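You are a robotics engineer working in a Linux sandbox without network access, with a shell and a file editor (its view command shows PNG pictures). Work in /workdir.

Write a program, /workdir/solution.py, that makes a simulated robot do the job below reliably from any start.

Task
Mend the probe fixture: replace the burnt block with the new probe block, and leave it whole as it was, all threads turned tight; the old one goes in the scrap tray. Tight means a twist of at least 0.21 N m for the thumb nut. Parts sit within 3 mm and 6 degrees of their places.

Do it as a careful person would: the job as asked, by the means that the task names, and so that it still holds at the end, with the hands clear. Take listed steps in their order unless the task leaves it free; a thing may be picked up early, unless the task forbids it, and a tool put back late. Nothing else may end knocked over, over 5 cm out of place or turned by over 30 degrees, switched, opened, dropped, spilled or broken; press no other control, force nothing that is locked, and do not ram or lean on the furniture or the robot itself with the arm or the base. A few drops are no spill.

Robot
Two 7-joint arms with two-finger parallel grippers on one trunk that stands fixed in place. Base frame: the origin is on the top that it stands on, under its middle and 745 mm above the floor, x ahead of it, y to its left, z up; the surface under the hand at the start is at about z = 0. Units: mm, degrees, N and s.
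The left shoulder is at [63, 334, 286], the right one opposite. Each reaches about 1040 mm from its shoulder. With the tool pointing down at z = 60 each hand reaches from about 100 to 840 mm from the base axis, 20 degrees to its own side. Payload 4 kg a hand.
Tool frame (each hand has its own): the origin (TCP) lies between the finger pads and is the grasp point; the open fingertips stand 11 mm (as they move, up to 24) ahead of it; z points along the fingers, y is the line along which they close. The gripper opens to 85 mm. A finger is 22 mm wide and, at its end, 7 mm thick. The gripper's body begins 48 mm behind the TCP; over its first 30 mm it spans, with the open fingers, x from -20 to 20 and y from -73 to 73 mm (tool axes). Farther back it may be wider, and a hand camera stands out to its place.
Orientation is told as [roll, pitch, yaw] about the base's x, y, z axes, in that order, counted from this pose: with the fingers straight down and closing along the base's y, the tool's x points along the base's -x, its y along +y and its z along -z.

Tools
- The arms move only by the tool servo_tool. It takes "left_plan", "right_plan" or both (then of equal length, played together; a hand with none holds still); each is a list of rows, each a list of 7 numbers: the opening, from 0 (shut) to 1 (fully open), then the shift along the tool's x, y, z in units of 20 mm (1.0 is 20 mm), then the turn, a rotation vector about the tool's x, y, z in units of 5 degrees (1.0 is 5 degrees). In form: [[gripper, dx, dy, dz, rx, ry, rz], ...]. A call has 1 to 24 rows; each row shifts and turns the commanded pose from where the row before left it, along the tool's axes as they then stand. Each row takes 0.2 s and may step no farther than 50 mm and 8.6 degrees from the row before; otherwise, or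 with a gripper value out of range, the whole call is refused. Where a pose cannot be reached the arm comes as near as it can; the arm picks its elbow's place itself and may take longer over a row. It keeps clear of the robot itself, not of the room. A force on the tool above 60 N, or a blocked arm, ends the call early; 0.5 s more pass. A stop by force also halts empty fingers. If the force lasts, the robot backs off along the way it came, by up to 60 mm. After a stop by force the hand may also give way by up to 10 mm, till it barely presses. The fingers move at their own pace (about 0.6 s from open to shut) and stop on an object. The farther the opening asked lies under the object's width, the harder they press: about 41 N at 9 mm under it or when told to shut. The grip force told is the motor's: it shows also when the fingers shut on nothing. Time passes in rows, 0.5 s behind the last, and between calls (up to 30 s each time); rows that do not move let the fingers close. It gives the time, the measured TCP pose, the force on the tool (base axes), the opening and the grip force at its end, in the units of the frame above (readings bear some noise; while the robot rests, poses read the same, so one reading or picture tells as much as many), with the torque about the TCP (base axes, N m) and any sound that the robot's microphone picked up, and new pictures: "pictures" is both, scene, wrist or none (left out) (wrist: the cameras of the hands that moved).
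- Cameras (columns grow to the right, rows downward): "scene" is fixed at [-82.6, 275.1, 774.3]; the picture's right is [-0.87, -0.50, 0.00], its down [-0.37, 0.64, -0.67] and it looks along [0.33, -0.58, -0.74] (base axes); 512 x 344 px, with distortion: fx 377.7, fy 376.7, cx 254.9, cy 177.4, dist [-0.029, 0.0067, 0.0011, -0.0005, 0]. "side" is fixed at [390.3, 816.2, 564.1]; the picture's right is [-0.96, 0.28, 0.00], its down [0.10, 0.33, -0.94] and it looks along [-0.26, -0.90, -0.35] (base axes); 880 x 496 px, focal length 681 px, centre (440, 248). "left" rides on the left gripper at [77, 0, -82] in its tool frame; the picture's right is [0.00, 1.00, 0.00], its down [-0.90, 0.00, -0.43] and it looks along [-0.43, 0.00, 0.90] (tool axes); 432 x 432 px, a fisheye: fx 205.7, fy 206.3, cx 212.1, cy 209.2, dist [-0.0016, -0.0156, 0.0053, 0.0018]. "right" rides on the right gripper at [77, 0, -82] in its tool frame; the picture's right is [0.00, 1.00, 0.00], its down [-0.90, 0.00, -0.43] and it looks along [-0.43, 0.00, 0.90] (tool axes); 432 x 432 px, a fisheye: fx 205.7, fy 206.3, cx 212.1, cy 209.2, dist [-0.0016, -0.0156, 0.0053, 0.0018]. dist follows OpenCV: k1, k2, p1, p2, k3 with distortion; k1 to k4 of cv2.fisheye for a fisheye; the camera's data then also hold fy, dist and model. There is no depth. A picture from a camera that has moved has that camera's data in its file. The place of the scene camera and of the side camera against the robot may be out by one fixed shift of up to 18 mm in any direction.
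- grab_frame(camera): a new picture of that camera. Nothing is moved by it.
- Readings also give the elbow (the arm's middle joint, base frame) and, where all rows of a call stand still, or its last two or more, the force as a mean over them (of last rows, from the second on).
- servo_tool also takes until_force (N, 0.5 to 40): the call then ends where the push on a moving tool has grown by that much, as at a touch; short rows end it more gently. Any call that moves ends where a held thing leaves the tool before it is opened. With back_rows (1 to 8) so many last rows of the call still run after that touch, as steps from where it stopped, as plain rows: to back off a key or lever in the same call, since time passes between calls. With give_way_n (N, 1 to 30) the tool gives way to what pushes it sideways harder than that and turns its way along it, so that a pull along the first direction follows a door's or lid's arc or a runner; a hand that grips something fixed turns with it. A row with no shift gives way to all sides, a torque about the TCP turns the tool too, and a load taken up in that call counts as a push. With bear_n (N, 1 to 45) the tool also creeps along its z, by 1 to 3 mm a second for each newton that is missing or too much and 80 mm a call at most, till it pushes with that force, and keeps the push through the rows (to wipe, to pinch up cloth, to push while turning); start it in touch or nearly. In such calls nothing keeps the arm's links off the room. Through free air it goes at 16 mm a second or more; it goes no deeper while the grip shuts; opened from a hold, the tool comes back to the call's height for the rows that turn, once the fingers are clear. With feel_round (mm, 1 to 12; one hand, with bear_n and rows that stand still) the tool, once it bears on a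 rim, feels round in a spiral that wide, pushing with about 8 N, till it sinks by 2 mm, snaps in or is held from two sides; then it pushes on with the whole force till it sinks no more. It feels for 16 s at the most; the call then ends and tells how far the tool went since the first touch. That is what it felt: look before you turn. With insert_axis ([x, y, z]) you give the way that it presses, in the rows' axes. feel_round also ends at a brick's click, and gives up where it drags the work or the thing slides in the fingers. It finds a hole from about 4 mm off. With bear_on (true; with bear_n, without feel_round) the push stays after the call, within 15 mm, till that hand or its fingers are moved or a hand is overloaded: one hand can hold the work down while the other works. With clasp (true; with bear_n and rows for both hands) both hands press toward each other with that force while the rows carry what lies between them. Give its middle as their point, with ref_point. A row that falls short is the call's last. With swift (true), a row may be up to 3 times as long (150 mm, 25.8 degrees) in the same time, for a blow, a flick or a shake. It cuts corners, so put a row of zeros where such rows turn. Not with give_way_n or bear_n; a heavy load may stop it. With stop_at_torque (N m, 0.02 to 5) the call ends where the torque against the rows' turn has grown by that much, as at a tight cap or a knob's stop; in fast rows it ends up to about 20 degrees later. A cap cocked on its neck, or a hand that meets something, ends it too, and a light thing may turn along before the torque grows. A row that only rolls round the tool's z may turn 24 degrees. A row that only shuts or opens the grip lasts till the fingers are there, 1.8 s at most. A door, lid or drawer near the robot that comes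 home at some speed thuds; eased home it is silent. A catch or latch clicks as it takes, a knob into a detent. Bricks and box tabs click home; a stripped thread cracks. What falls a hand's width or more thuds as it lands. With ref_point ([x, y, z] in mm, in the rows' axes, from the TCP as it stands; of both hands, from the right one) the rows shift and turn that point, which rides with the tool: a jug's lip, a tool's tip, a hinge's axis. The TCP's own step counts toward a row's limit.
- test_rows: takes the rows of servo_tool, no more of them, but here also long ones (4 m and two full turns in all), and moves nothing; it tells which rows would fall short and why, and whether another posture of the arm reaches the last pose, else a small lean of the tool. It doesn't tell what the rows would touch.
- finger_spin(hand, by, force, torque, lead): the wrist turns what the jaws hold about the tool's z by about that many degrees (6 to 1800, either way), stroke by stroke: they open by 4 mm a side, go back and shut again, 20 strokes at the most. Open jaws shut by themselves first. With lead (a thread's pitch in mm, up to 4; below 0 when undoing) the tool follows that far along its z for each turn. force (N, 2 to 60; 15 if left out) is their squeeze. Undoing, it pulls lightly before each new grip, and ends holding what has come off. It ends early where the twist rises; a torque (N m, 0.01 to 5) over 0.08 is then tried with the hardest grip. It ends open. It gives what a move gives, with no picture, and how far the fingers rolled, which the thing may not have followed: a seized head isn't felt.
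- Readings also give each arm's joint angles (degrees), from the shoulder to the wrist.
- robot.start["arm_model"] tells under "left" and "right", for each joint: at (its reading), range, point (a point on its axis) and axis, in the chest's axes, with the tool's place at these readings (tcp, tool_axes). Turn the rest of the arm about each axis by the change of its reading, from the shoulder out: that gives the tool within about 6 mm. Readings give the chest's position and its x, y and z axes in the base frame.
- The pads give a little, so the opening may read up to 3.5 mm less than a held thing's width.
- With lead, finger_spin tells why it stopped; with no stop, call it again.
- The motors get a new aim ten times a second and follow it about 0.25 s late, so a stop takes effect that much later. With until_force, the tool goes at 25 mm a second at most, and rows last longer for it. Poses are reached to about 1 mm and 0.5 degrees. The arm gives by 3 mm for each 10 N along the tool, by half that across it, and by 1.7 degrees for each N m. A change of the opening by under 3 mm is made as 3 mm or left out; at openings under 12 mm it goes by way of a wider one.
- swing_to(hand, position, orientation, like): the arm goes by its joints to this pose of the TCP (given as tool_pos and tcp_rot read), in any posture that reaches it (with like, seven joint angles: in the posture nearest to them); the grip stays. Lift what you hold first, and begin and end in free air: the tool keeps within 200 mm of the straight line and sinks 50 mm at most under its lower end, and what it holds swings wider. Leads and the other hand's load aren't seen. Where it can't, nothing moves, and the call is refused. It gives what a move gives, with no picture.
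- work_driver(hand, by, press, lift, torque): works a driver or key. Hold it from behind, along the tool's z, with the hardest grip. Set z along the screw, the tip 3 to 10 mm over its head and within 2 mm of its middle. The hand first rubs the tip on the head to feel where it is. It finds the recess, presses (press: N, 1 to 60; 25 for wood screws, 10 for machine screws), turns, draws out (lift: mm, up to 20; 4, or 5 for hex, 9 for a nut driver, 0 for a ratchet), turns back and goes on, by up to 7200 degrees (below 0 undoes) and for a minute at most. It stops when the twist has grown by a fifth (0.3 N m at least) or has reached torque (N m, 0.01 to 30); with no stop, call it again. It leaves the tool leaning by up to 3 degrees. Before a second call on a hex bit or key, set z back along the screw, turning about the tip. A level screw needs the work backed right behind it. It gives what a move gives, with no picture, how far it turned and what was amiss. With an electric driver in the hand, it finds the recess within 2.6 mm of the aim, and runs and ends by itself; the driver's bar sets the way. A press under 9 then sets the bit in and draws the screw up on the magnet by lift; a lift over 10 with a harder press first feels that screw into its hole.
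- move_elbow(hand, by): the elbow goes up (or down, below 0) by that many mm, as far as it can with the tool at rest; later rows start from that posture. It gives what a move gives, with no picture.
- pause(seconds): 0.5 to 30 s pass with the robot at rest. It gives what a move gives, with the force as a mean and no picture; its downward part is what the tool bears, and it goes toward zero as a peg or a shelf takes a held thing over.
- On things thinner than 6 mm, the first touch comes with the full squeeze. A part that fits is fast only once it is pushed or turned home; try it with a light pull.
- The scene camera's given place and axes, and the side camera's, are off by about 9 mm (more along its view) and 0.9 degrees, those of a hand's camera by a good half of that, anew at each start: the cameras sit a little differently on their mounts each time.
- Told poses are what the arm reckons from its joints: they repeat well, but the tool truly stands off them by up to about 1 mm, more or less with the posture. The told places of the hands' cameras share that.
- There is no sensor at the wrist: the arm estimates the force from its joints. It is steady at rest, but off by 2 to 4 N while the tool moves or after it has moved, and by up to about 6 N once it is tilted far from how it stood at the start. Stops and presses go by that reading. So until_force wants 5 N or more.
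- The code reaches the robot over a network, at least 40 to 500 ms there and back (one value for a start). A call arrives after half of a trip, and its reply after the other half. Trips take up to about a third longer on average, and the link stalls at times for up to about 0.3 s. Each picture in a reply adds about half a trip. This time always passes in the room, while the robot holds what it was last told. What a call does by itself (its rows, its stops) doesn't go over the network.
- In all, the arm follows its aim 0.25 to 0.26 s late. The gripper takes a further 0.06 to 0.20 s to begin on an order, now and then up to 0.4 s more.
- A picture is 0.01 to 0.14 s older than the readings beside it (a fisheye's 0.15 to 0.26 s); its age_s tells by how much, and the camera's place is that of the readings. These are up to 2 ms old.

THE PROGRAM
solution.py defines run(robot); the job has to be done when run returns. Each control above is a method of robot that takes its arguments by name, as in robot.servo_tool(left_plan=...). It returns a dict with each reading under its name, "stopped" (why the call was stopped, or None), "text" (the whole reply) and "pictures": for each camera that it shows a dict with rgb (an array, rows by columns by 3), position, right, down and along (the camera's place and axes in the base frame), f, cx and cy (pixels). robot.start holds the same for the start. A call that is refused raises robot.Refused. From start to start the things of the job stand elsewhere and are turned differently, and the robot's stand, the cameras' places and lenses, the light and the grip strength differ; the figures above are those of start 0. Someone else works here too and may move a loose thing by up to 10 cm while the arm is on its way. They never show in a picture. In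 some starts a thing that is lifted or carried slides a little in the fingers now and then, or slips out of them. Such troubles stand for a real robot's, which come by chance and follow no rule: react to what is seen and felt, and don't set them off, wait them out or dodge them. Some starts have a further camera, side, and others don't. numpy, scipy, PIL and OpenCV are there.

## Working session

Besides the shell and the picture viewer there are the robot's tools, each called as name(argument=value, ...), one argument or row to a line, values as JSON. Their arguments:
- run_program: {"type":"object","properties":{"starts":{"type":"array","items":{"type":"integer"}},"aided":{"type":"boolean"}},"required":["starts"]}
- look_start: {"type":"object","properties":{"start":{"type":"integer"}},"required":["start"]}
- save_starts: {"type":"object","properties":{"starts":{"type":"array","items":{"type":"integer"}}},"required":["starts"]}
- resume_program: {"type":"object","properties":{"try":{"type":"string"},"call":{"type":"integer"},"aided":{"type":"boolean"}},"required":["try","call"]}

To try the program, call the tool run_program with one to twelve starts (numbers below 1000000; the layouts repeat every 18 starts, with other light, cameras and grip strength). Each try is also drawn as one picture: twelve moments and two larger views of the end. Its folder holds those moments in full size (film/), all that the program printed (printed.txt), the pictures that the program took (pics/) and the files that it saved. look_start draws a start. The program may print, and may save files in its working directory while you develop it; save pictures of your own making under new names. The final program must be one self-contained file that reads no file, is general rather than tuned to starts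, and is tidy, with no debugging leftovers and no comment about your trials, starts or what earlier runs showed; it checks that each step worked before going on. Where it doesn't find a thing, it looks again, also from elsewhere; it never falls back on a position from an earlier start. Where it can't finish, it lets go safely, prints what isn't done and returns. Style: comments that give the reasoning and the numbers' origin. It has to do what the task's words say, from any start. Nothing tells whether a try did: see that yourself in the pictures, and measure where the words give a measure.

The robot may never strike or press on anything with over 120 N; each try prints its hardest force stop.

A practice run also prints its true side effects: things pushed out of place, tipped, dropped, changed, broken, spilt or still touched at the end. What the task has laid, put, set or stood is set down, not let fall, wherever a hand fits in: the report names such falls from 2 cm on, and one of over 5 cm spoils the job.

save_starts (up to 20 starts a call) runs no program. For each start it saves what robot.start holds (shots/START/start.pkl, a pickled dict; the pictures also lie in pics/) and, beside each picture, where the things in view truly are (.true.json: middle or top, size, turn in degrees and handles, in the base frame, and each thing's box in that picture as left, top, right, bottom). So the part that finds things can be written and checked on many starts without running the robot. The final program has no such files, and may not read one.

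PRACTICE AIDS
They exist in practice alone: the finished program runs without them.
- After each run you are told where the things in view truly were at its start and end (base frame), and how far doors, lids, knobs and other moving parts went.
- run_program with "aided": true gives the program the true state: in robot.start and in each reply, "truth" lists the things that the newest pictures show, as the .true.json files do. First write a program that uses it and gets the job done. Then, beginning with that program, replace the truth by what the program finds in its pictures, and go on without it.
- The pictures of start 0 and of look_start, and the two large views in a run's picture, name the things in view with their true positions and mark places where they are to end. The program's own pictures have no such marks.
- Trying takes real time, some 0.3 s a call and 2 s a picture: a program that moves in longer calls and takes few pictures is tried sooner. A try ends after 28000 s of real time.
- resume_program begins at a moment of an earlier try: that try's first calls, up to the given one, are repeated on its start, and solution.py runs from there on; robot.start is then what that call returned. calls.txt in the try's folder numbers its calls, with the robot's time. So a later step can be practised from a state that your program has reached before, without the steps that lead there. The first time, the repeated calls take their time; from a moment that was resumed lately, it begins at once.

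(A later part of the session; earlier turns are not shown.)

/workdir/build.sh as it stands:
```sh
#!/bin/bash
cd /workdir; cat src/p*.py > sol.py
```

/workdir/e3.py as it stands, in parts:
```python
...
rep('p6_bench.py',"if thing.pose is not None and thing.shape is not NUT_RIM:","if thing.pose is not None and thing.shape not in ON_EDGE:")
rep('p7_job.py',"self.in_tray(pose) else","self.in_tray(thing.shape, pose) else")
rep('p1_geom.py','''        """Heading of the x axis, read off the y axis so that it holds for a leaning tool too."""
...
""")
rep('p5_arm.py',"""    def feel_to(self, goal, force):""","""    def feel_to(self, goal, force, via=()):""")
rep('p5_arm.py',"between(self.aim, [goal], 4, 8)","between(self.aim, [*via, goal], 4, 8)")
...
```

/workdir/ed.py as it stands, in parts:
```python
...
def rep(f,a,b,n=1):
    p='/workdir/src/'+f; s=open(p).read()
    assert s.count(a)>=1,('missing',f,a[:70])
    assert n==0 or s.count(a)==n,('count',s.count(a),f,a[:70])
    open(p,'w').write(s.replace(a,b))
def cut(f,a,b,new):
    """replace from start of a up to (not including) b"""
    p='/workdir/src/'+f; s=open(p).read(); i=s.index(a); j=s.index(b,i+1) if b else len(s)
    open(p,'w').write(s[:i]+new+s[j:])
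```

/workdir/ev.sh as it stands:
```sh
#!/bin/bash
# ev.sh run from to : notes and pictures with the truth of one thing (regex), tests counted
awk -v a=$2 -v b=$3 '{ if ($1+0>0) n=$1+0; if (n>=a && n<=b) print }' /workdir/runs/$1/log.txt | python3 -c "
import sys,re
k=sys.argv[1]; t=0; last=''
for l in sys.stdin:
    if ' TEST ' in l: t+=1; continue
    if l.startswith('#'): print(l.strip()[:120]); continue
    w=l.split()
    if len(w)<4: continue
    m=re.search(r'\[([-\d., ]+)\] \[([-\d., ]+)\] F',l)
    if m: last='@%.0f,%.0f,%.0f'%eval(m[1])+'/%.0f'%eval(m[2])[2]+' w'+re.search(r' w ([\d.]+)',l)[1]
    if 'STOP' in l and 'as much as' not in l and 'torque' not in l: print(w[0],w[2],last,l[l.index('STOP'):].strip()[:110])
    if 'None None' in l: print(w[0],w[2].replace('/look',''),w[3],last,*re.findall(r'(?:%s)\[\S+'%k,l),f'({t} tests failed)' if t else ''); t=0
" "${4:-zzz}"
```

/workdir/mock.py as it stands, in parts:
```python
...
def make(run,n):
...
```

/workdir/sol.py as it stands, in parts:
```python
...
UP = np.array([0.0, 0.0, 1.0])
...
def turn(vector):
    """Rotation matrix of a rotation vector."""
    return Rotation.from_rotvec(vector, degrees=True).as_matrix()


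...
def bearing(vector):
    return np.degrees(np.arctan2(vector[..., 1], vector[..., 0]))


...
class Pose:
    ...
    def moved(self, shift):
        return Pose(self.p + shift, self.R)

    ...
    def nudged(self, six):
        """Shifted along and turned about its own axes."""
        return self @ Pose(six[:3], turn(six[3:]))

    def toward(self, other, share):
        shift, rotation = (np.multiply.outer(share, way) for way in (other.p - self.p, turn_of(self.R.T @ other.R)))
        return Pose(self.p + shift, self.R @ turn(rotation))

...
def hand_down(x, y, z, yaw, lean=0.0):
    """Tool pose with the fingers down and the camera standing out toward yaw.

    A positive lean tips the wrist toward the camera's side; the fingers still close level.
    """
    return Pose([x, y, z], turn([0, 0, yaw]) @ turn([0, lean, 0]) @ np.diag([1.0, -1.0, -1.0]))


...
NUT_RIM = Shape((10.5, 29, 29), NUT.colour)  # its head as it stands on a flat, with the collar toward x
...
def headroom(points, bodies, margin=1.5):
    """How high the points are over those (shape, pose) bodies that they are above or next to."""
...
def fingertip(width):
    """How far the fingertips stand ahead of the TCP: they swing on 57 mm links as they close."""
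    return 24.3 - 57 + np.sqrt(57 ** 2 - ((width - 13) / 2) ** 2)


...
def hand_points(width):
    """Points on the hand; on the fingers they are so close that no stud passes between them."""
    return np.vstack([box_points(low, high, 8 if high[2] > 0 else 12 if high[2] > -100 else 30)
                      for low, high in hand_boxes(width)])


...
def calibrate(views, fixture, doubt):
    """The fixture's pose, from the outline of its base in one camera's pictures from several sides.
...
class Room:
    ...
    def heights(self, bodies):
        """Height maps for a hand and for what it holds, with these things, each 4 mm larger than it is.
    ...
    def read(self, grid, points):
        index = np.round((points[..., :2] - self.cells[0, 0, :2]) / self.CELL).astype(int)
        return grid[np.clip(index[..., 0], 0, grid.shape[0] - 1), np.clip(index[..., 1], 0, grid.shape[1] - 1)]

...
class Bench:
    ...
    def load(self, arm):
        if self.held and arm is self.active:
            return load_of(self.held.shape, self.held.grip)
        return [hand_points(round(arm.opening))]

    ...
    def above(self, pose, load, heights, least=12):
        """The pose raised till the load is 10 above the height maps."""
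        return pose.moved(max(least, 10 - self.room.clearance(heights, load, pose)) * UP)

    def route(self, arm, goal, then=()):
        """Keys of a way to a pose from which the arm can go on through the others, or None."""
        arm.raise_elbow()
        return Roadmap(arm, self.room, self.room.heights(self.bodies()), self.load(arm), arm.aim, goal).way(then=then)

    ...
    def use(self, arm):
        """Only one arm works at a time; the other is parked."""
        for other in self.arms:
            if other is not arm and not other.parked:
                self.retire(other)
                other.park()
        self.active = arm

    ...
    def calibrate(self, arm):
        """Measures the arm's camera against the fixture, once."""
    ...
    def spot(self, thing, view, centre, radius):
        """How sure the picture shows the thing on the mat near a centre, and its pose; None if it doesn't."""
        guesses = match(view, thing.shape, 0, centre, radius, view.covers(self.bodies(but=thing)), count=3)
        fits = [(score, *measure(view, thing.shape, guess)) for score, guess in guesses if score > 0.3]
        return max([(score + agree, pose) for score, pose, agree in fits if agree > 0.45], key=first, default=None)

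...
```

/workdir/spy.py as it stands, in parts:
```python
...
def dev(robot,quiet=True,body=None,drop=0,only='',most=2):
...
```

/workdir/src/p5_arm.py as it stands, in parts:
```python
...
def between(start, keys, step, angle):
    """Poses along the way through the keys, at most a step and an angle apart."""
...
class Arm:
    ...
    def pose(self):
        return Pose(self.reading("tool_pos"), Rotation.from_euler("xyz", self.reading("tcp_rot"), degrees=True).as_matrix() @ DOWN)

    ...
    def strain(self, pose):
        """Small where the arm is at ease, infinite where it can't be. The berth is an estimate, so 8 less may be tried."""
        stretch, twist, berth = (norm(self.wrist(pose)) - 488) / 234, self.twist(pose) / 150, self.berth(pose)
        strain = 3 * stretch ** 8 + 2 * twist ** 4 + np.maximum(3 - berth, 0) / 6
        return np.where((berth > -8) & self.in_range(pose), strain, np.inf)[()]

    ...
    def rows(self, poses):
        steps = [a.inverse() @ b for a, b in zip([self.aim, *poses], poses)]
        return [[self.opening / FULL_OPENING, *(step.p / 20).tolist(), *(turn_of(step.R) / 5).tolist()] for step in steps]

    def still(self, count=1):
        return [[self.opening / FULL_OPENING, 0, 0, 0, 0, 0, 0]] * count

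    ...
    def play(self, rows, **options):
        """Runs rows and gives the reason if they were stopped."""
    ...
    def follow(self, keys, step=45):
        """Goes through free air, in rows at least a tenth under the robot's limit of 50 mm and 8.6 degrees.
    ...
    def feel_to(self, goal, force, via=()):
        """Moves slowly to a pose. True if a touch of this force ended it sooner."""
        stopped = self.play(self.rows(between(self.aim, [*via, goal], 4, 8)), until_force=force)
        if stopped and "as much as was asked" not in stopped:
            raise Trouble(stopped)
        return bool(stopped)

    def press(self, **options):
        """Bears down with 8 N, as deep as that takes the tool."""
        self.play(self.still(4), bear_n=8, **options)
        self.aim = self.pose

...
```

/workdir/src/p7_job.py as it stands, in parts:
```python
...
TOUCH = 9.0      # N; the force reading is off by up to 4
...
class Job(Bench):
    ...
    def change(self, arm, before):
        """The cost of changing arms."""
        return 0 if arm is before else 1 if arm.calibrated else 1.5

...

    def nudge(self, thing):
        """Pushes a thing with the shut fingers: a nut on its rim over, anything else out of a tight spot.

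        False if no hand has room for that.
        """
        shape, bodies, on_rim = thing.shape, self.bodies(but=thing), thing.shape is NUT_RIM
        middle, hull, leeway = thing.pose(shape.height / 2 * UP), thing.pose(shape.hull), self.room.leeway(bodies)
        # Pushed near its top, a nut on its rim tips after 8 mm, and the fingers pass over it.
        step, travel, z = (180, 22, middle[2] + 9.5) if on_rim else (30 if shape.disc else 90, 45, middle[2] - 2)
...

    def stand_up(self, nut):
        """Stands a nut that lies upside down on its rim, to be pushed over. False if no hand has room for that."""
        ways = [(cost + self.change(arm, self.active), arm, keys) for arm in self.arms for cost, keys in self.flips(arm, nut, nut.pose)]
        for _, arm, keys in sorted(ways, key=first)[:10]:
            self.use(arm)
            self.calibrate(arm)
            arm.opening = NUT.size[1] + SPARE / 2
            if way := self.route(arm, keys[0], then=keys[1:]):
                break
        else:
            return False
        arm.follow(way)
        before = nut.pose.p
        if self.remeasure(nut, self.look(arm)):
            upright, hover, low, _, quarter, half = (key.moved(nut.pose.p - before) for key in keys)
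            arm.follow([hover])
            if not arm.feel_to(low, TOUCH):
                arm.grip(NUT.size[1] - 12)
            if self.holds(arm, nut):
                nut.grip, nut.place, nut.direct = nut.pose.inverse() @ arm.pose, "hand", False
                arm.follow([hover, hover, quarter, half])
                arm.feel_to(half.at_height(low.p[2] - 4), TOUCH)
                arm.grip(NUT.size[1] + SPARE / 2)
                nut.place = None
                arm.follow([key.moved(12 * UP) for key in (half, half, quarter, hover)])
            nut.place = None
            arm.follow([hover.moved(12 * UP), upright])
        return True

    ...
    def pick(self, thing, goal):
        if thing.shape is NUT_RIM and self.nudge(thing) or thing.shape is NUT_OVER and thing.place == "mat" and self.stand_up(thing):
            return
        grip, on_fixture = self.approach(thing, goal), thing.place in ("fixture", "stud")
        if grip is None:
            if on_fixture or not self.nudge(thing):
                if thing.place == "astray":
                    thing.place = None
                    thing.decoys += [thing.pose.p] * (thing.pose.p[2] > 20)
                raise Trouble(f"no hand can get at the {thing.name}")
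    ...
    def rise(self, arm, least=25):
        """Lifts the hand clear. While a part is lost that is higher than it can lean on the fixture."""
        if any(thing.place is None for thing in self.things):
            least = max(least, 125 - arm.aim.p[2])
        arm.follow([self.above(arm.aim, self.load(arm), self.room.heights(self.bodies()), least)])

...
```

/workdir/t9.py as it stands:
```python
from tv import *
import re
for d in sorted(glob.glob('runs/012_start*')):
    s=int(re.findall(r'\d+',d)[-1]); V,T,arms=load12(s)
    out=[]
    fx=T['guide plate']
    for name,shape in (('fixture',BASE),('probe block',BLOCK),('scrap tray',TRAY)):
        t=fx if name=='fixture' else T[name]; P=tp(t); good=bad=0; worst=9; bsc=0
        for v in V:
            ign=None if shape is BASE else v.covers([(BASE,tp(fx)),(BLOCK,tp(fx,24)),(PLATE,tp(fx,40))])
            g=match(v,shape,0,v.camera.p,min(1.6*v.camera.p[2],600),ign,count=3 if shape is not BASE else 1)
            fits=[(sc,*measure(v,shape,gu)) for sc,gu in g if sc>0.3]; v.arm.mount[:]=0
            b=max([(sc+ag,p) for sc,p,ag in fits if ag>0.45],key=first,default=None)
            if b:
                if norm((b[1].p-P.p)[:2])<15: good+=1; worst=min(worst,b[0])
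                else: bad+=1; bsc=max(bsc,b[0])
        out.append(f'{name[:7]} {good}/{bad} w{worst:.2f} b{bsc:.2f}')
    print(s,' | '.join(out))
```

```bash
cd /workdir && sed -i "s/else: bad+=1; bsc=max(bsc,b\[0\])/else: bad+=1; bsc=max(bsc,b[0]); out.append(f'[{name[:3]} v{V.index(v)} d{norm(v.camera.p-P.p):.0f} {err(b[1],P)} {b[0]:.2f}]')/; s/out.append(f'{name\[:7\]}.*/pass/" t9.py && python3 t9.py | sed 's/, /,/g' | cut -c1-330
```

```text
0 [scr v1 d593 [3.48,23.37,0.87] 1.28] | [scr v4 d421 [5.59,29.02,-0.24] 1.28]
1 [pro v0 d734 [-7.13,-21.71,0.25] 1.59] | [pro v4 d380 [4.15,20.23,0.53] 1.41] | [scr v5 d411 [-45.18,57.44,89.3] 1.17]
11 [scr v0 d664 [-3.12,18.79,-1.43] 1.68] | [scr v6 d346 [-3.86,39.94,0.2] 1.10] | [scr v7 d313 [-4.78,16.92,0.2] 1.40]
14 [scr v0 d674 [-2.24,24.35,0.06] 1.41] | [scr v4 d347 [-4.5,20.6,0.33] 1.19]
2 
3 [scr v1 d574 [16.53,19.18,0.08] 1.29] | [scr v5 d387 [-38.34,53.26,89.68] 0.94]
4 [scr v0 d681 [2.73,26.58,0.3] 1.35] | [scr v4 d358 [10.73,10.67,-1.34] 1.27]
5 [scr v1 d581 [-0.77,19.07,-0.11] 1.37] | [scr v4 d406 [3.11,41.55,-0.6] 1.38] | [scr v8 d534 [324.9,710.07,2.93] 0.80]
6 [fix v0 d541 [-14.59,7.67,0.6] 1.38] | [pro v0 d667 [-16.47,11.75,-0.49] 1.45] | [scr v4 d414 [-6.86,23.06,-0.29] 1.30]
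7 [scr v4 d377 [0.01,21.3,-1.66] 1.34] | [scr v5 d374 [6.26,34.43,-0.43] 0.94]
8 [scr v1 d576 [0.19,26.19,0.42] 1.48] | [scr v4 d401 [0.39,38.8,0.03] 1.20]
9 [scr v1 d572 [4.57,15.66,0.31] 1.49] | [scr v4 d397 [6.93,36.99,2.61] 1.34]
```

```bash
cd /workdir && ls -d runs/026*; grep -n "bear_n" runs/026_start2/log.txt | cut -c1-220; tail -22 runs/026_start2/log.txt | sed 's/, /,/g' | cut -c1-200
```

```text
runs/026_start2
runs/026_start4
59:65 159.6  l 6 {'bear_n': 6} [305.3, -178.6, 39.9] [0.0, 0.0, 119.9] F [-0.8, 5.0, 6.4] Tz 0.15 w 0.0  
77:86 182.8  l 6 {'bear_n': 6} [299.2, -136.1, 31.9] [0.2, 25.0, 90.2] F [-1.2, 0.3, -0.1] Tz 0.06 w 0.0  
94:106 206.2  l 6 {'bear_n': 10} [298.3, -205.0, 31.9] [-0.3, -25.2, 90.2] F [-0.8, 1.2, 6.9] Tz 0.03 w 0.0  
117:133 242.9  r 6 {'bear_n': 6} [105.3, 186.5, 39.5] [0.0, 0.0, -93.7] F [-0.5, -2.0, 6.9] Tz 0.0 w 0.0  
142:162 282.0  r 6 {'bear_n': 6} [198.4, 130.2, 42.0] [0.0, 25.3, -100.7] F [-0.7, 1.6, 10.4] Tz -0.22 w 0.0  
176 297.5 search/watch/follow r 24  [154.0,84.4,154.5] [-0.1,0.1,0.0] F [0.1,0.6,0.4] Tz -0.03 w 0.0  
177 298.3 search/watch/follow r 1  [153.9,84.3,154.5] [-0.2,0.0,-0.2] F [0.1,0.5,0.5] Tz -0.03 w 0.0  
178 298.3 search/watch/look/look r 0  None None F None Tz 0 w None   probe[152,152,15]-14/0 guide[177,-165,45]-90/0 thumb[177,-103,58]-90/0 thumb[298,-170,8]-108/0 burnt[177,-165,39]-90/0
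#. locate probe block [153.1 152.3   1. ] -13 1 1.02 0.99 0.0
#. faces [(1,np.float64(0.079)),(179,np.float64(0.035))]
#. fitted [152.1 152.1  -1.9] -13 0.4 1.0
180 305.2 use/retire/follow r 24  [290.1,-299.4,371.8] [-0.1,0.0,179.9] F [0.4,2.2,0.2] Tz 0.01 w 0.0  
181 305.9 use/retire/follow r 1  [290.2,-298.8,371.8] [0.1,0.0,-179.9] F [0.3,2.3,0.2] Tz 0.02 w 0.0  
182 306.9 use/retire/follow r 2  [290.5,-299.6,370.7] [0.0,0.0,-179.9] F [0.6,1.8,-1.0] Tz -0.02 w 0.0  
183 309.8 use/park r 0  [155.5,-527.7,483.8] [0.1,0.3,139.7] F [0.9,1.2,0.9] Tz -0.05 w 0.0  
185 312.9 follow l 24  [125.3,313.3,294.3] [-1.1,-14.1,138.5] F [0.1,3.0,0.9] Tz 0.21 w 0.0  
Traceback (most recent call last):
  File "/workdir/spy.py",line 53,in dev
    try: (body or sol.run)(spy)
         ~~~~~~~~~~~~~~~~~^^^^^
  File "/workdir/exp3.py",line 18,in body
    arm.follow(keys); arm.look(); t=arm.feel_to(P.moved(-5*UP),6)
    ~~~~~~~~~~^^^^^^
  File "/workdir/sol.py",line 807,in follow
    raise Trouble(stopped)
sol.Trouble: the arm fell short
```

```bash
cd /workdir && cat ed.py && cat > /tmp/e.py <<'EOF'
import sys; sys.path.insert(0,'/workdir')
from ed import *
cut('p7_job.py','    def nudge(self, thing):','    def stand_up(self, nut):','''    def shoves(self, thing):
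        """(cost, arm, start, end) of the ways in which the shut fingers can move a thing by 30 mm.

        A nut on its rim is pushed near its top: it tips after 8 mm, and the fingers pass over it.
        Anything else is drawn toward open mat by its top, which the pads hold better than the mat does.
        """
        shape, bodies, on_rim = thing.shape, self.bodies(but=thing), thing.shape is NUT_RIM
        hull, leeway, options = thing.pose(shape.hull), self.room.leeway(bodies), []
        places = (0,) if thing in self.nuts else (-50, 50)  # between a block's pins and its holes
        for x, yaw in itertools.product(places, range(0, 360, 180 if on_rim else 45)):
            top, way = thing.pose([x, 0, shape.height]), 30 * turn([0, 0, thing.pose.yaw + yaw])[:, 0]
            gain = (min(self.room.read(leeway, top + 2 * way), 60) - min(self.room.read(leeway, top), 60)) / 15
            cost = 5 * (headroom(hull + way, bodies, -1) < -4) + 5 * (on_rim and yaw == 0) - gain
            for side, lean in itertools.product(range(0, 360, 90), (0,) if on_rim else (0, 25, -25)):
                # Leaning fingers touch with an edge, 11 from their middle.
                touch = hand_down(*top - on_rim * (0.8 * way + 5 * UP), bearing(way) + side, lean)
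                start = touch.nudged([-11 * np.sign(lean), 0, -fingertip(0), 0, 0, 0])
                end = start.moved(way)
                points = np.vstack([start.moved(share * way)(hand_points(0)) for share in np.linspace(0, 1, 6)])
                if (points[:, 2] >= self.room.read(self.room.snug, points)).all() and headroom(points[points[:, 2] < 120], bodies) >= 0:
                    options += [(cost + abs(lean) / 25 + arm.strain(start) + arm.strain(end) + self.change(arm, self.active), arm, start, end)
                                for arm in self.arms]
        return [option for option in options if option[0] < np.inf]

    def shove(self, thing):
        """Pushes a nut on its rim over, or draws a thing out of a tight spot. False if no hand has room for that."""
        for _, arm, start, end in sorted(self.shoves(thing), key=first)[:12]:
            self.use(arm)
            self.calibrate(arm)
            arm.opening = 0
            if keys := self.route(arm, self.above(start, self.load(arm), self.room.heights(self.bodies())), then=[start, end]):
                break
        else:
            return False
        arm.follow(keys)
        thing.place = None
        if thing.shape is not NUT_RIM:
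            if arm.feel_to(start.moved(-6 * UP), 6):
                arm.press(between(arm.aim, [arm.aim.moved(end.p - start.p)], 5, 5))
        elif not arm.feel_to(start, TOUCH):
            arm.feel_to(end, TOUCH)
            arm.feel_to(arm.aim.toward(start, 0.2), TOUCH)
        self.rise(arm)
        return True

''')
rep('p7_job.py','self.nudge(thing)','self.shove(thing)',2)
rep('p5_arm.py','''    def press(self, **options):
        """Bears down with 8 N, as deep as that takes the tool."""
        self.play(self.still(4), bear_n=8, **options)''','''    def press(self, along=(), **options):
        """Bears down with 8 N, as deep as that takes the tool, on the spot or along these poses."""
        self.play(self.rows(along) or self.still(4), bear_n=8, **options)''',1)
EOF
python3 /tmp/e.py && ./build.sh && python3 -c "import sol"
```

```text
import sys
def rep(f,a,b,n=1):
    p='/workdir/src/'+f; s=open(p).read()
    assert s.count(a)>=1,('missing',f,a[:70])
    assert n==0 or s.count(a)==n,('count',s.count(a),f,a[:70])
    open(p,'w').write(s.replace(a,b))
def cut(f,a,b,new):
    """replace from start of a up to (not including) b"""
    p='/workdir/src/'+f; s=open(p).read(); i=s.index(a); j=s.index(b,i+1) if b else len(s)
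    open(p,'w').write(s[:i]+new+s[j:])
```

```bash
cd /workdir && cat > solution.py <<'EOF'
import sys; sys.path.insert(0,'/workdir')
import spy, exp2
def run(robot): spy.dev(robot,body=exp2.make(lambda s:{0:'fresh',4:'fresh',1:'burnt',9:'burnt',2:'plate',8:'plate',6:'fresh',11:'plate'}[s],7))
EOF
```

```text
(no output)
```

run_program(
  starts=[0,4,1,9,2,8,6,11],
  aided=true,
)

```text
start 0: the program ran to its end; ended at 1259 s after 1092 calls; force stops 0; side effects: none; picture: runs/027_start0/film.png
truly, at the start (base frame, mm): probe block middle [124.0, -62.0, 15.0], turned -50.0 degrees; guide plate middle [177.0, -265.0, 45.0], turned -90.0 degrees; thumb nut middle [177.0, -203.0, 58.0], turned -90.0 degrees; thumb nut middle [177.0, -327.0, 58.0], turned -90.0 degrees; burnt block middle [177.0, -265.0, 39.0], turned -90.0 degrees; scrap tray top [133.0, -581.0, 4.0], turned -98.0 degrees; leaflet middle [453.0, -293.0, 133.0], turned -104.0 degrees; small probe carton middle [547.0, 155.0, 50.0], turned -86.0 degrees; small pin carton middle [537.0, -765.0, 50.0], turned -89.0 degrees; scrap tray middle [133.0, -581.0, 20.0], turned -98.0 degrees
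truly, at the end (base frame, mm): probe block middle [224.0, -9.0, 15.0], turned 165.0 degrees; guide plate middle [52.0, -136.0, 5.0], turned -92.0 degrees; thumb nut middle [288.0, -201.0, 8.0], turned -108.0 degrees; thumb nut middle [272.0, -121.0, 8.0], turned -165.0 degrees; burnt block middle [134.0, -582.0, 19.0], turned -98.0 degrees; scrap tray top [133.0, -581.0, 4.0], turned -98.0 degrees; long red sleeve middle [165.0, 329.0, 20.0], turned -90.0 degrees; long red sleeve middle [165.0, 361.0, 20.0], turned -90.0 degrees; long red sleeve middle [129.0, 329.0, 20.0], turned -90.0 degrees; long red sleeve middle [129.0, 361.0, 20.0], turned -90.0 degrees; leaflet middle [385.0, 565.0, 133.0], turned -90.0 degrees; small probe carton middle [547.0, 155.0, 50.0], turned -86.0 degrees
fresh [159, 42, 50, 41, 44, 289, 42]
[733] probe block: the arm fell short.
[830] probe block: stopped in row 6 (left hand): the arm was blocked (arm near the robot's body); the commanded pose
[949] Trouble stopped in row 22 (left hand): the arm was blocked (arm near the robot's body); the commanded pose is 
[986] Trouble the arm fell short
sim 1259.4 real 986 injected 0

start 4: the program ran to its end; ended at 937 s after 598 calls; force stops 0; side effects: none; picture: runs/027_start4/film.png
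truly, at the start (base frame, mm): probe block middle [250.0, 361.0, 15.0], turned -3.0 degrees; guide plate middle [177.0, 135.0, 45.0], turned -90.0 degrees; thumb nut middle [177.0, 197.0, 58.0], turned -90.0 degrees; thumb nut middle [177.0, 73.0, 58.0], turned -90.0 degrees; burnt block middle [177.0, 135.0, 39.0], turned -90.0 degrees; scrap tray top [118.0, -132.0, 4.0], turned -93.0 degrees; leaflet middle [467.0, 78.0, 133.0], turned -102.0 degrees; small probe carton middle [547.0, 555.0, 50.0], turned -86.0 degrees; scrap tray middle [118.0, -132.0, 20.0], turned -93.0 degrees
truly, at the end (base frame, mm): probe block middle [238.0, 297.0, 15.0], turned -179.0 degrees; guide plate middle [48.0, 168.0, 5.0], turned -75.0 degrees; thumb nut middle [288.0, 201.0, 8.0], turned -138.0 degrees; thumb nut middle [319.0, 111.0, 8.0], turned -166.0 degrees; burnt block middle [117.0, -129.0, 19.0], turned -93.0 degrees; scrap tray top [118.0, -132.0, 4.0], turned -93.0 degrees; scrap tray middle [118.0, -132.0, 20.0], turned -93.0 degrees; small pin carton middle [537.0, -365.0, 50.0], turned -89.0 degrees
fresh [40, 15, 198, 42, 56, 47, 43]

sim 936.8 real 707 injected 0

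start 1: the program ran to its end; ended at 697 s after 388 calls; force stops 0; side effects: none; picture: runs/027_start1/film.png
truly, at the start (base frame, mm): probe block middle [152.0, 46.0, 15.0], turned 51.0 degrees; guide plate middle [177.0, -265.0, 45.0], turned -90.0 degrees; thumb nut middle [177.0, -203.0, 58.0], turned -90.0 degrees; thumb nut middle [177.0, -327.0, 58.0], turned -90.0 degrees; burnt block middle [177.0, -265.0, 39.0], turned -90.0 degrees; scrap tray top [129.0, -573.0, 4.0], turned -62.0 degrees; leaflet middle [371.0, -310.0, 133.0], turned -81.0 degrees; small probe carton middle [547.0, 155.0, 50.0], turned -86.0 degrees; small pin carton middle [537.0, -765.0, 50.0], turned -89.0 degrees
truly, at the end (base frame, mm): probe block middle [152.0, 46.0, 15.0], turned 51.0 degrees; guide plate middle [64.0, -153.0, 5.0], turned -105.0 degrees; thumb nut middle [256.0, 23.0, 8.0], turned -113.0 degrees; thumb nut middle [176.0, -105.0, 8.0], turned 160.0 degrees; burnt block middle [249.0, -286.0, 15.0], turned -89.0 degrees; scrap tray top [129.0, -573.0, 4.0], turned -62.0 degrees; long red sleeve middle [165.0, 361.0, 20.0], turned -90.0 degrees; long red sleeve middle [129.0, 361.0, 20.0], turned -90.0 degrees; leaflet middle [386.0, 565.0, 133.0], turned -90.0 degrees; small probe carton middle [547.0, 155.0, 50.0], turned -86.0 degrees
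burnt [109, 'loop']
[254] Trouble the arm fell short
[369] Trouble the arm fell short
sim 697.0 real 509 injected 0

start 9: the program ran to its end; ended at 946 s after 659 calls; force stops 0; side effects: none; picture: runs/027_start9/film.png
truly, at the start (base frame, mm): probe block middle [73.0, 166.0, 15.0], turned 47.0 degrees; guide plate middle [127.0, -15.0, 45.0], turned -90.0 degrees; thumb nut middle [127.0, 47.0, 58.0], turned -90.0 degrees; thumb nut middle [127.0, -77.0, 58.0], turned -90.0 degrees; burnt block middle [127.0, -15.0, 39.0], turned -90.0 degrees; scrap tray top [212.0, -315.0, 4.0], turned -103.0 degrees; small pin carton middle [487.0, -515.0, 50.0], turned -89.0 degrees; leaflet middle [346.0, 55.0, 133.0], turned -103.0 degrees; scrap tray middle [212.0, -315.0, 20.0], turned -103.0 degrees
truly, at the end (base frame, mm): probe block middle [67.0, 172.0, 15.0], turned 44.0 degrees; guide plate middle [-32.0, -152.0, 5.0], turned -90.0 degrees; thumb nut middle [31.0, -169.0, 8.0], turned -145.0 degrees; thumb nut middle [112.0, -169.0, 8.0], turned -138.0 degrees; burnt block middle [138.0, 181.0, 21.0], turned 28.0 degrees; scrap tray top [210.0, -314.0, 4.0], turned -102.0 degrees; scrap tray middle [210.0, -314.0, 20.0], turned -102.0 degrees; small pin carton middle [487.0, -515.0, 50.0], turned -89.0 degrees
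burnt [229, 193, 'the burnt block could not be brought to the mat']
[650] burnt block: something lies where the burnt block was to go.
[651] burnt block: there is no room to set the burnt block down.
[652] burnt block: there is no room to set the burnt block down.
[653] burnt block: there is no room to set the burnt block down.
sim 945.8 real 727 injected 0

start 2: the program ran to its end; ended at 658 s after 440 calls; force stops 0; side effects: none; picture: runs/027_start2/film.png
truly, at the start (base frame, mm): probe block middle [154.0, 152.0, 15.0], turned -4.0 degrees; guide plate middle [177.0, -165.0, 45.0], turned -90.0 degrees; thumb nut middle [177.0, -103.0, 58.0], turned -90.0 degrees; thumb nut middle [177.0, -227.0, 58.0], turned -90.0 degrees; burnt block middle [177.0, -165.0, 39.0], turned -90.0 degrees; scrap tray top [226.0, -447.0, 4.0], turned -59.0 degrees; leaflet middle [470.0, -124.0, 133.0], turned -94.0 degrees; small pin carton middle [537.0, -665.0, 50.0], turned -89.0 degrees; scrap tray middle [226.0, -447.0, 20.0], turned -59.0 degrees; small probe carton middle [547.0, 255.0, 50.0], turned -86.0 degrees
truly, at the end (base frame, mm): probe block middle [154.0, 152.0, 15.0], turned -4.0 degrees; guide plate middle [96.0, -165.0, 5.0], turned -87.0 degrees; thumb nut middle [271.0, -24.0, 8.0], turned -114.0 degrees; thumb nut middle [283.0, -168.0, 8.0], turned -134.0 degrees; burnt block middle [178.0, -165.0, 39.0], turned -90.0 degrees; scrap tray top [226.0, -447.0, 4.0], turned -59.0 degrees; long red sleeve middle [165.0, 429.0, 20.0], turned -90.0 degrees; small probe carton middle [547.0, 255.0, 50.0], turned -86.0 degrees
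plate [15, 15, 15, 15, 15, 16, 15]
[143] Trouble a finger met something on the way down to the guide plate
[166] Trouble the fingers closed to 33 mm on the guide plate
[308] Trouble a finger met something on the way down to the guide plate
[355] The guide plate has been moved.
sim 658.2 real 487 injected 0

start 8: the program ran to its end; ended at 637 s after 430 calls; force stops 0; side effects: none; picture: runs/027_start8/film.png
truly, at the start (base frame, mm): probe block middle [46.0, 114.0, 15.0], turned -166.0 degrees; guide plate middle [177.0, -65.0, 45.0], turned -90.0 degrees; thumb nut middle [177.0, -3.0, 58.0], turned -90.0 degrees; thumb nut middle [177.0, -127.0, 58.0], turned -90.0 degrees; burnt block middle [177.0, -65.0, 39.0], turned -90.0 degrees; scrap tray top [197.0, -371.0, 4.0], turned -95.0 degrees; small pin carton middle [537.0, -565.0, 50.0], turned -89.0 degrees; leaflet middle [372.0, 10.0, 133.0], turned -73.0 degrees; scrap tray middle [197.0, -371.0, 20.0], turned -95.0 degrees
truly, at the end (base frame, mm): 
plate [15, 16, 15, 38, 38, 15, 40]
[160] The guide plate has been moved.
sim 636.5 real 480 injected 0

start 6: the program ran to its end; ended at 1585 s after 1320 calls; force stops 0; side effects: none; picture: runs/027_start6/film.png
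truly, at the start (base frame, mm): probe block middle [195.0, -42.0, 15.0], turned 168.0 degrees; guide plate middle [177.0, -265.0, 45.0], turned -90.0 degrees; thumb nut middle [177.0, -203.0, 58.0], turned -90.0 degrees; thumb nut middle [177.0, -327.0, 58.0], turned -90.0 degrees; burnt block middle [177.0, -265.0, 39.0], turned -90.0 degrees; scrap tray top [124.0, -571.0, 4.0], turned -89.0 degrees; small pin carton middle [537.0, -765.0, 50.0], turned -89.0 degrees; leaflet middle [458.0, -246.0, 133.0], turned -88.0 degrees; small probe carton middle [547.0, 155.0, 50.0], turned -86.0 degrees; scrap tray middle [124.0, -571.0, 20.0], turned -89.0 degrees
truly, at the end (base frame, mm): probe block middle [405.0, 182.0, 20.0], turned -31.0 degrees; guide plate middle [53.0, -147.0, 5.0], turned -102.0 degrees; thumb nut middle [293.0, -151.0, 8.0], turned -110.0 degrees; thumb nut middle [302.0, -229.0, 8.0], turned 173.0 degrees; burnt block middle [123.0, -571.0, 19.0], turned -89.0 degrees; scrap tray top [124.0, -571.0, 4.0], turned -89.0 degrees; scrap tray middle [124.0, -571.0, 20.0], turned -89.0 degrees; small pin carton middle [537.0, -765.0, 50.0], turned -89.0 degrees
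[121] guide plate: stopped in row 6 (left hand): the held thing left the tool; the commanded pose is now the measure
[277] probe block: the fingers closed to 28 mm on the probe block.
[450] probe block: the arm fell short.
[483] Trouble stopped in row 1 (left hand): the held thing left the tool; the commanded pose is now the measured one
[577] probe block: the fingers closed to 31 mm on the probe block.
         ~~~~~~~~~~~~~~~~~^^^^^
  File "/workdir/exp2.py", line 44, in body
    if th.place!='fixture': j.bring(th,'mat')
                            ~~~~~~~^^^^^^^^^^
  File "/workdir/sol.py", line 1858, in bring
    self.pick(thing, goal)
    ~~~~~~~~~^^^^^^^^^^^^^
  File "/workdir/sol.py", line 1589, in pick
    thing.decoys += [thing.pose.p] * (thing.pose.p[2] > 20)
                    ~~~~~~~~~~~~~~~^~~~~~~~~~~~~~~~~~~~~~~~
TypeError: can't multiply sequence by non-int of type 'numpy.bool'

sim 1584.3 real 1241 injected 0

start 11: the program ran to its end; ended at 825 s after 423 calls; force stops 0; side effects: none; picture: runs/027_start11/film.png
truly, at the start (base frame, mm): probe block middle [289.0, 281.0, 15.0], turned -77.0 degrees; guide plate middle [177.0, 135.0, 45.0], turned -90.0 degrees; thumb nut middle [177.0, 197.0, 58.0], turned -90.0 degrees; thumb nut middle [177.0, 73.0, 58.0], turned -90.0 degrees; burnt block middle [177.0, 135.0, 39.0], turned -90.0 degrees; scrap tray top [212.0, -124.0, 4.0], turned -54.0 degrees; small probe carton middle [547.0, 555.0, 50.0], turned -86.0 degrees; leaflet middle [460.0, 163.0, 133.0], turned -85.0 degrees; scrap tray middle [212.0, -124.0, 20.0], turned -54.0 degrees; long red sleeve middle [165.0, 729.0, 20.0], turned -90.0 degrees; long red sleeve middle [165.0, 761.0, 20.0], turned -90.0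 degrees; long red sleeve middle [129.0, 729.0, 20.0], turned -90.0 degrees; long red sleeve middle [129.0, 761.0, 20.0], turned -90.0 degrees
truly, at the end (base frame, mm): probe block middle [289.0, 281.0, 15.0], turned -77.0 degrees; guide plate middle [385.0, -199.0, 5.0], turned -120.0 degrees; thumb nut middle [272.0, 7.0, 8.0], turned -166.0 degrees; thumb nut middle [289.0, 86.0, 8.0], turned -166.0 degrees; burnt block middle [178.0, 135.0, 39.0], turned -90.0 degrees; scrap tray top [212.0, -124.0, 4.0], turned -54.0 degrees; scrap tray middle [212.0, -124.0, 20.0], turned -54.0 degrees; small pin carton middle [537.0, -365.0, 50.0], turned -89.0 degrees
plate [21, 49, 21, 21, 61, 55, 60]
[141] The guide plate has been moved.
[220] Trouble a finger met something on the way down to the guide plate
sim 824.8 real 547 injected 0
```

```bash
cd /workdir && ./ev.sh 027_start6 440 1320 probe | grep -v "^#. \(depth\|faces\|fixture\)" | cut -c1-150 | awk 'NR<=150'
```

```text
## Trouble with the probe block: the arm fell short.
455 set_aside/measure_grip l @237,19,61/111 w15.8 probe[260,27,39]105/54 (10 tests failed)
#. grip probe block [0. 0. 0.] [0. 0. 0.] 0.0 18
463 search/watch l @266,30,216/150 w38.5 probe[245,23,15]106/0 
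#. review thumb nut [ 298. -230.    0.] [ 302. -228.    0.]
466 search/watch l @175,-47,154/150 w38.5 probe[245,23,15]106/0 
469 search/watch l @175,23,155/60 w38.5 probe[245,23,15]106/0 
473 search/watch l @316,-46,155/-120 w38.5 probe[245,23,15]106/0 
#. locate probe block [244.   24.4   0.9] -73 2 1.01 0.99 0.0
#. fitted [244.5  23.4  -1.1] -74 0.2 1.0
## The probe block is on the mat.
477 pick l @244,26,61/106 w62.3 probe[245,23,15]106/0 
#. remeasure probe block 1.0 [0.3 0.1]
480 pick l @244,27,26/106 w62.3 probe[245,23,15]106/0 
#. between 1.0 [0.1 0.1]
483 pick/lift/follow @244,26,41/106 w28.4 STOP stopped in row 1 (left hand): the held thing left the tool; the commanded pose is now the measured one
## Trouble stopped in row 1 (left hand): the held thing left the tool; the commanded pose is now the measured one
488 search/watch l @245,24,215/90 w51.1 probe[241,22,15]108/0 
491 search/watch l @310,22,154/90 w51.1 probe[241,22,15]108/0 
494 search/watch l @240,92,154/180 w51.1 probe[241,22,15]108/0 
498 search/watch l @240,-48,155/0 w51.1 probe[241,22,15]108/0 
#. locate probe block [240.2  21.4   1.3] -72 3 1.01 0.99 0.0
#. fitted [240.   21.2  -0.6] -72 0.1 1.0
502 pick l @239,24,61/108 w62.3 probe[241,22,15]108/0 
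#. remeasure probe block 1.0 [0.2 0.1]
505 pick l @239,24,27/108 w62.3 probe[241,22,15]108/0 
#. between 1.0 [0.4 0.1]
#. DROP 3 [ 173. -193.  104.]
516 search/watch l @173,-195,215/90 w51.1 probe[164,-151,27]49/10 (1 tests failed)
519 search/watch l @231,-150,155/90 w51.1 probe[164,-151,27]49/10 
522 search/watch l @160,-80,155/-180 w51.1 probe[164,-151,27]49/10 
526 search/watch l @160,-219,155/0 w51.1 probe[164,-151,27]49/10 
#. locate probe block [ 163.2 -152.9   11.3] 48 14 0.98 0.99 0.0
#. fitted [ 163.3 -153.3   11.2] 49 9.7 1.0
530 pick l @163,-145,71/49 w62.3 probe[164,-151,27]49/10 
#. remeasure probe block 1.0 [1.1 0.2]
538 set_aside/measure_grip l @208,-56,38/60 w40.0 probe[208,-55,28]60/0 
#. grip probe block [-0.8 -0.3 -0. ] [ 0.3  0.2 -0.2] 1.0 1
543 set_aside l @208,-57,65/60 w51.1 probe[209,-56,15]60/0 
#. remeasure probe block 1.0 [0.3 0.1]
## The probe block is on the mat.
547 pick l @210,-54,62/60 w62.3 probe[209,-56,15]60/0 
#. remeasure probe block 1.0 [0.5 0. ]
550 pick l @209,-53,27/60 w62.3 probe[209,-56,15]60/0 
#. between 1.0 [0.6 0. ]
#. DROP 4 [ 176. -255.  104.]
560 search/watch l @175,-188,215/90 w51.1 probe[175,-260,44]-35/90 
563 search/watch l @249,-186,154/120 w51.1 probe[175,-260,44]-35/90 
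566 search/watch l @179,-187,155/0 w51.1 probe[175,-260,44]-35/90 
570 search/watch l @178,-187,155/-150 w51.1 probe[175,-260,44]-35/90 
#. locate probe block [ 170.5 -263.5   36.2] -35 84 0.66 0.94 0.12
574 pick l @172,-261,93/145 w38.5 probe[175,-260,44]-35/90 
#. remeasure probe block 0.0 [0. 0.]
## Trouble with the probe block: the fingers closed to 31 mm on the probe block.
582 search/watch l @176,-185,215/150 w31.3 probe[177,-187,188]-30/84 
585 search/watch l @245,-196,155/120 w31.3 probe[245,-197,128]-60/84 
588 search/watch l @176,-195,155/0 w29.9 probe[175,-195,128]-180/89 
592 search/watch l @175,-196,155/-150 w29.9 probe[177,-195,127]30/89 
#. locate probe block [ 168.9 -218.2   53. ] 3 64 0.25 0.51 0.29
595 search/watch l @22,-175,155/120 w29.9 probe[23,-176,128]-60/89 
598 search/watch l @21,-104,155/0 w29.9 probe[20,-104,127]-180/89 
602 search/watch l @23,-175,155/-150 w29.9 probe[24,-174,127]30/89 
#. locate probe block [-102.8 -192.9    6.2] -95 19 0.95 0.99 0.95
605 search/watch l @176,-185,295/150 w29.9 probe[178,-186,268]-30/89 
608 search/watch l @408,200,154/-150 w29.9 probe[410,200,127]30/89 
610 search/watch/follow @409,159,154/141 w27.4 STOP stopped in row 10 (left hand): the held thing left the tool; the commanded pose is now the measure
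611 search/watch l @409,159,154/141 w27.4 probe[405,182,20]-31/90 
614 search/watch l @409,129,154/-90 w27.4 probe[405,182,20]-31/90 
#. locate probe block [549.1 151.5   5.1] 88 4 1.07 1.0 1.0
617 search/watch l @121,-175,295/150 w27.4 probe[405,182,20]-31/90 
620 search/watch l @386,136,154/-180 w27.4 probe[405,182,20]-31/90 
623 search/watch l @456,205,155/90 w27.4 probe[405,182,20]-31/90 
627 search/watch l @315,205,155/-90 w27.4 probe[405,182,20]-31/90 
#. locate probe block [469.4 167.6  36.3] -18 48 0.65 0.84 0.58
630 search/watch l @120,-216,294/150 w27.4 probe[405,182,20]-31/90 
641 search/watch l @18,-173,155/30 w27.4 probe[405,182,20]-31/90 (8 tests failed)
644 search/watch l @18,-173,155/150 w27.4 probe[405,182,20]-31/90 
655 search/watch l @18,-173,155/-150 w27.4 probe[405,182,20]-31/90 (8 tests failed)
#. locate probe block [-133.6  -67.8   24.2] -51 20 0.96 1.0 0.88
658 search/watch l @300,-106,295/150 w27.4 probe[405,182,20]-31/90 
669 search/watch l @20,155,201/120 w27.4 probe[405,182,20]-31/90 (8 tests failed)
672 search/watch l @90,14,110/30 w27.4 probe[405,182,20]-31/90 
676 search/watch l @20,84,156/-150 w27.4 probe[405,182,20]-31/90 
#. locate probe block [-70.7 205.9  16.2] 83 15 0.85 0.99 0.45
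679 search/watch l @440,126,156/-180 w27.4 probe[405,182,20]-31/90 
682 search/watch l @368,194,156/90 w27.4 probe[405,182,20]-31/90 
686 search/watch l @368,194,156/-90 w27.4 probe[405,182,20]-31/90 
#. locate probe block [525.8 147.   34.6] 76 20 1.07 1.0 0.98
690 search/watch l @102,586,156/-180 w27.4 probe[405,182,20]-31/90 
693 search/watch l @103,516,200/-90 w27.4 probe[405,182,20]-31/90 
696 search/watch l @102,586,155/30 w27.4 probe[405,182,20]-31/90 
#. locate probe block [159.3 532.1   8.9] 97 16 1.06 1.0 0.76
701 search/watch l @300,-216,250/-180 w27.4 probe[405,182,20]-31/90 
704 search/watch l @23,-134,156/120 w27.4 probe[405,182,20]-31/90 
707 search/watch l @24,-64,156/0 w27.4 probe[405,182,20]-31/90 
711 search/watch l @23,-204,155/-150 w27.4 probe[405,182,20]-31/90 
#. locate probe block [ -96.5 -137.5    5.2] -70 4 1.0 1.0 0.86
714 search/watch l @120,4,296/150 w27.4 probe[405,182,20]-31/90 
718 search/watch l @83,571,156/-150 w27.4 probe[405,182,20]-31/90 
721 search/watch l @83,571,156/-30 w27.4 probe[405,182,20]-31/90 
724 search/watch l @83,641,156/30 w27.4 probe[405,182,20]-31/90 
#. locate probe block [148.8 572.6   4.6] -90 15 1.02 1.0 0.58
728 search/watch l @300,4,295/180 w27.4 probe[405,182,20]-31/90 
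731 search/watch l @452,94,156/180 w27.4 probe[405,182,20]-31/90 
734 search/watch l @381,164,156/90 w27.4 probe[405,182,20]-31/90 
738 search/watch l @382,165,156/-90 w27.4 probe[405,182,20]-31/90 
#. locate probe block [539.7 142.6  17.5] -104 18 1.07 1.0 0.99
741 search/watch l @159,-326,249/180 w27.4 probe[405,182,20]-31/90 
744 search/watch l @120,185,294/150 w27.4 probe[405,182,20]-31/90 
755 search/watch l @18,120,200/120 w27.4 probe[405,182,20]-31/90 (8 tests failed)
758 search/watch l @88,-21,110/30 w27.4 probe[405,182,20]-31/90 
770 search/watch l @18,-91,110/-150 w27.4 probe[405,182,20]-31/90 (8 tests failed)
#. locate probe block [-121.6  109.5   86.1] -110 34 0.35 0.33 0.33
804 search/watch l @17,505,201/-0 w27.4 probe[405,182,20]-31/90 (30 tests failed)
808 search/watch l @17,86,110/-150 w27.4 probe[405,182,20]-31/90 
811 search/watch l @18,155,200/90 w27.4 probe[405,182,20]-31/90 
#. locate probe block [-83.9 250.5   1.4] -84 1 0.9 1.0 0.73
815 search/watch l @77,605,154/-150 w27.4 probe[405,182,20]-31/90 
819 search/watch l @147,605,200/-30 w27.4 probe[405,182,20]-31/90 
822 search/watch l @77,604,154/30 w27.4 probe[405,182,20]-31/90 
#. locate probe block [148.  592.4   2.7] -92 7 1.03 1.0 0.63
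827 search/watch l @300,185,295/-150 w27.4 probe[405,182,20]-31/90 
831 search/watch l @23,122,200/-0 w27.4 probe[405,182,20]-31/90 
835 search/watch l @23,123,201/-150 w27.4 probe[405,182,20]-31/90 
838 search/watch l @24,192,200/90 w27.4 probe[405,182,20]-31/90 
#. locate probe block [-121.4  236.1   19.4] 52 13 1.07 1.0 0.97
842 search/watch l @22,634,156/-30 w27.4 probe[405,182,20]-31/90 
845 search/watch l @23,563,200/-120 w27.4 probe[405,182,20]-31/90 
848 search/watch l @22,634,155/150 w27.4 probe[405,182,20]-31/90 
#. locate probe block [-107.7  559.6   28.8] 57 23 1.06 1.0 0.86
855 search/watch r @246,-256,214/-90 w62.3 probe[405,182,20]-31/90 
858 search/watch r @176,-255,294/-90 w62.3 probe[405,182,20]-31/90 
861 search/watch r @119,-176,294/-60 w62.3 probe[405,182,20]-31/90 
864 search/watch r @443,102,154/-90 w62.3 probe[405,182,20]-31/90 
867 search/watch r @373,101,154/120 w62.3 probe[405,182,20]-31/90 
870 search/watch r @443,172,154/-150 w62.3 probe[405,182,20]-31/90 
#. locate probe block [548.4 175.6  22.7] -42 30 1.07 1.0 0.96
881 search/watch r @120,-426,295/150 w62.3 probe[405,182,20]-31/90 (8 tests failed)
884 search/watch r @19,-608,154/0 w62.3 probe[405,182,20]-31/90 
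887 search/watch r @19,-538,200/90 w62.3 probe[405,182,20]-31/90 
890 search/watch r @20,-608,156/-150 w62.3 probe[405,182,20]-31/90 
#. locate probe block [-131.7 -484.5    5.2] 70 12 1.02 1.0 1.0
894 search/watch r @300,-176,296/-90 w62.3 probe[405,182,20]-31/90 
897 search/watch r @299,-356,295/-150 w62.3 probe[405,182,20]-31/90 
908 search/watch r @94,-144,200/-60 w62.3 probe[405,182,20]-31/90 (8 tests failed)
911 search/watch r @24,-74,156/-180 w62.3 probe[405,182,20]-31/90 
922 search/watch r @24,-144,200/-120 w62.3 probe[405,182,20]-31/90 (8 tests failed)
#. locate probe block [-112.   -87.7   20.7] 61 18 1.08 1.0 0.95
926 search/watch r @438,-738,155/90 w62.3 probe[405,182,20]-31/90 
929 search/watch r @438,-668,156/-150 w62.3 probe[405,182,20]-31/90 
```

```bash
cd /workdir && grep -n "DROP" runs/027_start1/log.txt runs/027_start9/log.txt | cut -c1-80; ./ev.sh 027_start1 195 390 burnt | grep -v "^#. \(depth\|faces\|fixture\|between\|remeas\)" | cut -c1-130 | head -75
```

```text
runs/027_start1/log.txt:163:#. DROP 0 [ 174. -191.  103.]
runs/027_start9/log.txt:148:#. DROP 0 [146.  27. 109.]
runs/027_start9/log.txt:377:#. DROP 1 [159. -14. 101.]
runs/027_start9/log.txt:496:#. DROP 2 [114. -73. 102.]
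202 search/watch l @238,-193,215/150 w0.0 burnt[245,-283,22]-90/25 
205 search/watch l @173,-214,154/60 w0.0 burnt[245,-283,22]-90/25 
208 search/watch l @173,-214,154/-150 w0.0 burnt[245,-283,22]-90/25 
212 search/watch l @243,-214,155/0 w0.0 burnt[245,-283,22]-90/25 
#. locate burnt block [ 239.9 -283.4    7.2] 90 24 0.88 0.95 0.0
#. fitted [ 238.3 -281.7    6.8] 90 24.2 0.87
239 search/watch l @238,-212,215/150 w0.0 burnt[267,-301,15]-87/0 (18 tests failed)
242 search/watch l @197,-229,155/60 w0.0 burnt[267,-301,15]-87/0 
245 search/watch l @197,-230,155/-150 w0.0 burnt[267,-301,15]-87/0 
248 search/watch l @197,-160,156/150 w0.0 burnt[267,-301,15]-87/0 
#. locate burnt block [ 266.  -300.6    3.2] -87 10 0.98 0.98 0.0
#. fitted [ 266.5 -299.5   -0.7] -87 0.8 0.96
## The burnt block is on the mat.
## Trouble the arm fell short
259 search/watch l @266,-229,216/120 w50.8 burnt[251,-290,15]-88/0 (1 tests failed)
262 search/watch l @182,-222,155/60 w50.8 burnt[251,-290,15]-88/0 
265 search/watch l @183,-223,155/-150 w50.8 burnt[251,-290,15]-88/0 
269 search/watch l @252,-223,155/0 w50.8 burnt[251,-290,15]-88/0 
#. locate burnt block [ 250.8 -290.1    1.9] -88 5 0.97 0.97 0.0
#. fitted [ 251.5 -288.7   -1.4] -88 1.4 1.0
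281 search/watch l @252,-219,215/150 w0.0 burnt[254,-263,15]-87/0 (2 tests failed)
284 search/watch l @185,-197,155/60 w0.0 burnt[254,-263,15]-87/0 
287 search/watch l @186,-197,155/-150 w0.0 burnt[254,-263,15]-87/0 
291 search/watch l @255,-196,154/0 w0.0 burnt[254,-263,15]-87/0 
#. locate burnt block [ 253.4 -263.2    2.8] -88 8 0.99 0.98 0.0
#. fitted [ 253.6 -261.9   -0.7] -87 0.4 1.0
301 search/watch l @254,-192,215/150 w0.0 burnt[257,-293,15]-88/0 
304 search/watch l @187,-222,154/60 w0.0 burnt[257,-293,15]-88/0 
307 search/watch l @188,-223,154/-150 w0.0 burnt[257,-293,15]-88/0 
311 search/watch l @258,-222,154/0 w0.0 burnt[257,-293,15]-88/0 
#. locate burnt block [ 257.4 -294.6    1.4] 93 4 1.0 0.98 0.0
#. fitted [ 257.5 -292.8   -1.7] 92 0.9 1.0
323 search/watch l @258,-223,214/150 w0.0 burnt[260,-268,15]-88/0 (2 tests failed)
326 search/watch l @192,-202,154/60 w0.0 burnt[260,-268,15]-88/0 
329 search/watch l @192,-203,155/-150 w0.0 burnt[260,-268,15]-88/0 
333 search/watch l @262,-202,154/0 w0.0 burnt[260,-268,15]-88/0 
#. locate burnt block [ 260.  -269.3    1.7] -88 4 1.0 0.98 0.0
#. fitted [ 259.5 -267.4   -2.2] -88 0.7 0.98
343 search/watch l @260,-197,215/150 w0.0 burnt[264,-298,15]-88/0 
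346 search/watch l @196,-228,155/60 w0.0 burnt[264,-298,15]-88/0 
349 search/watch l @196,-228,155/-150 w0.0 burnt[264,-298,15]-88/0 
352 search/watch l @197,-159,155/150 w0.0 burnt[264,-298,15]-88/0 
#. locate burnt block [ 263.3 -298.4    3.1] -87 10 0.99 0.99 0.0
#. fitted [ 264.1 -297.8   -1.4] -87 0.8 0.98
## Trouble the arm fell short
374 search/watch l @264,-228,214/150 w51.6 burnt[249,-286,15]-89/0 (12 tests failed)
377 search/watch l @181,-222,154/60 w51.6 burnt[249,-286,15]-89/0 
380 search/watch l @182,-222,155/-150 w51.6 burnt[249,-286,15]-89/0 
384 search/watch l @251,-221,155/0 w51.6 burnt[249,-286,15]-89/0 
#. locate burnt block [ 248.4 -287.1    2.7] 91 8 0.95 0.96 0.0
#. fitted [ 248.9 -285.5   -1.9] 91 1.0 1.0
```

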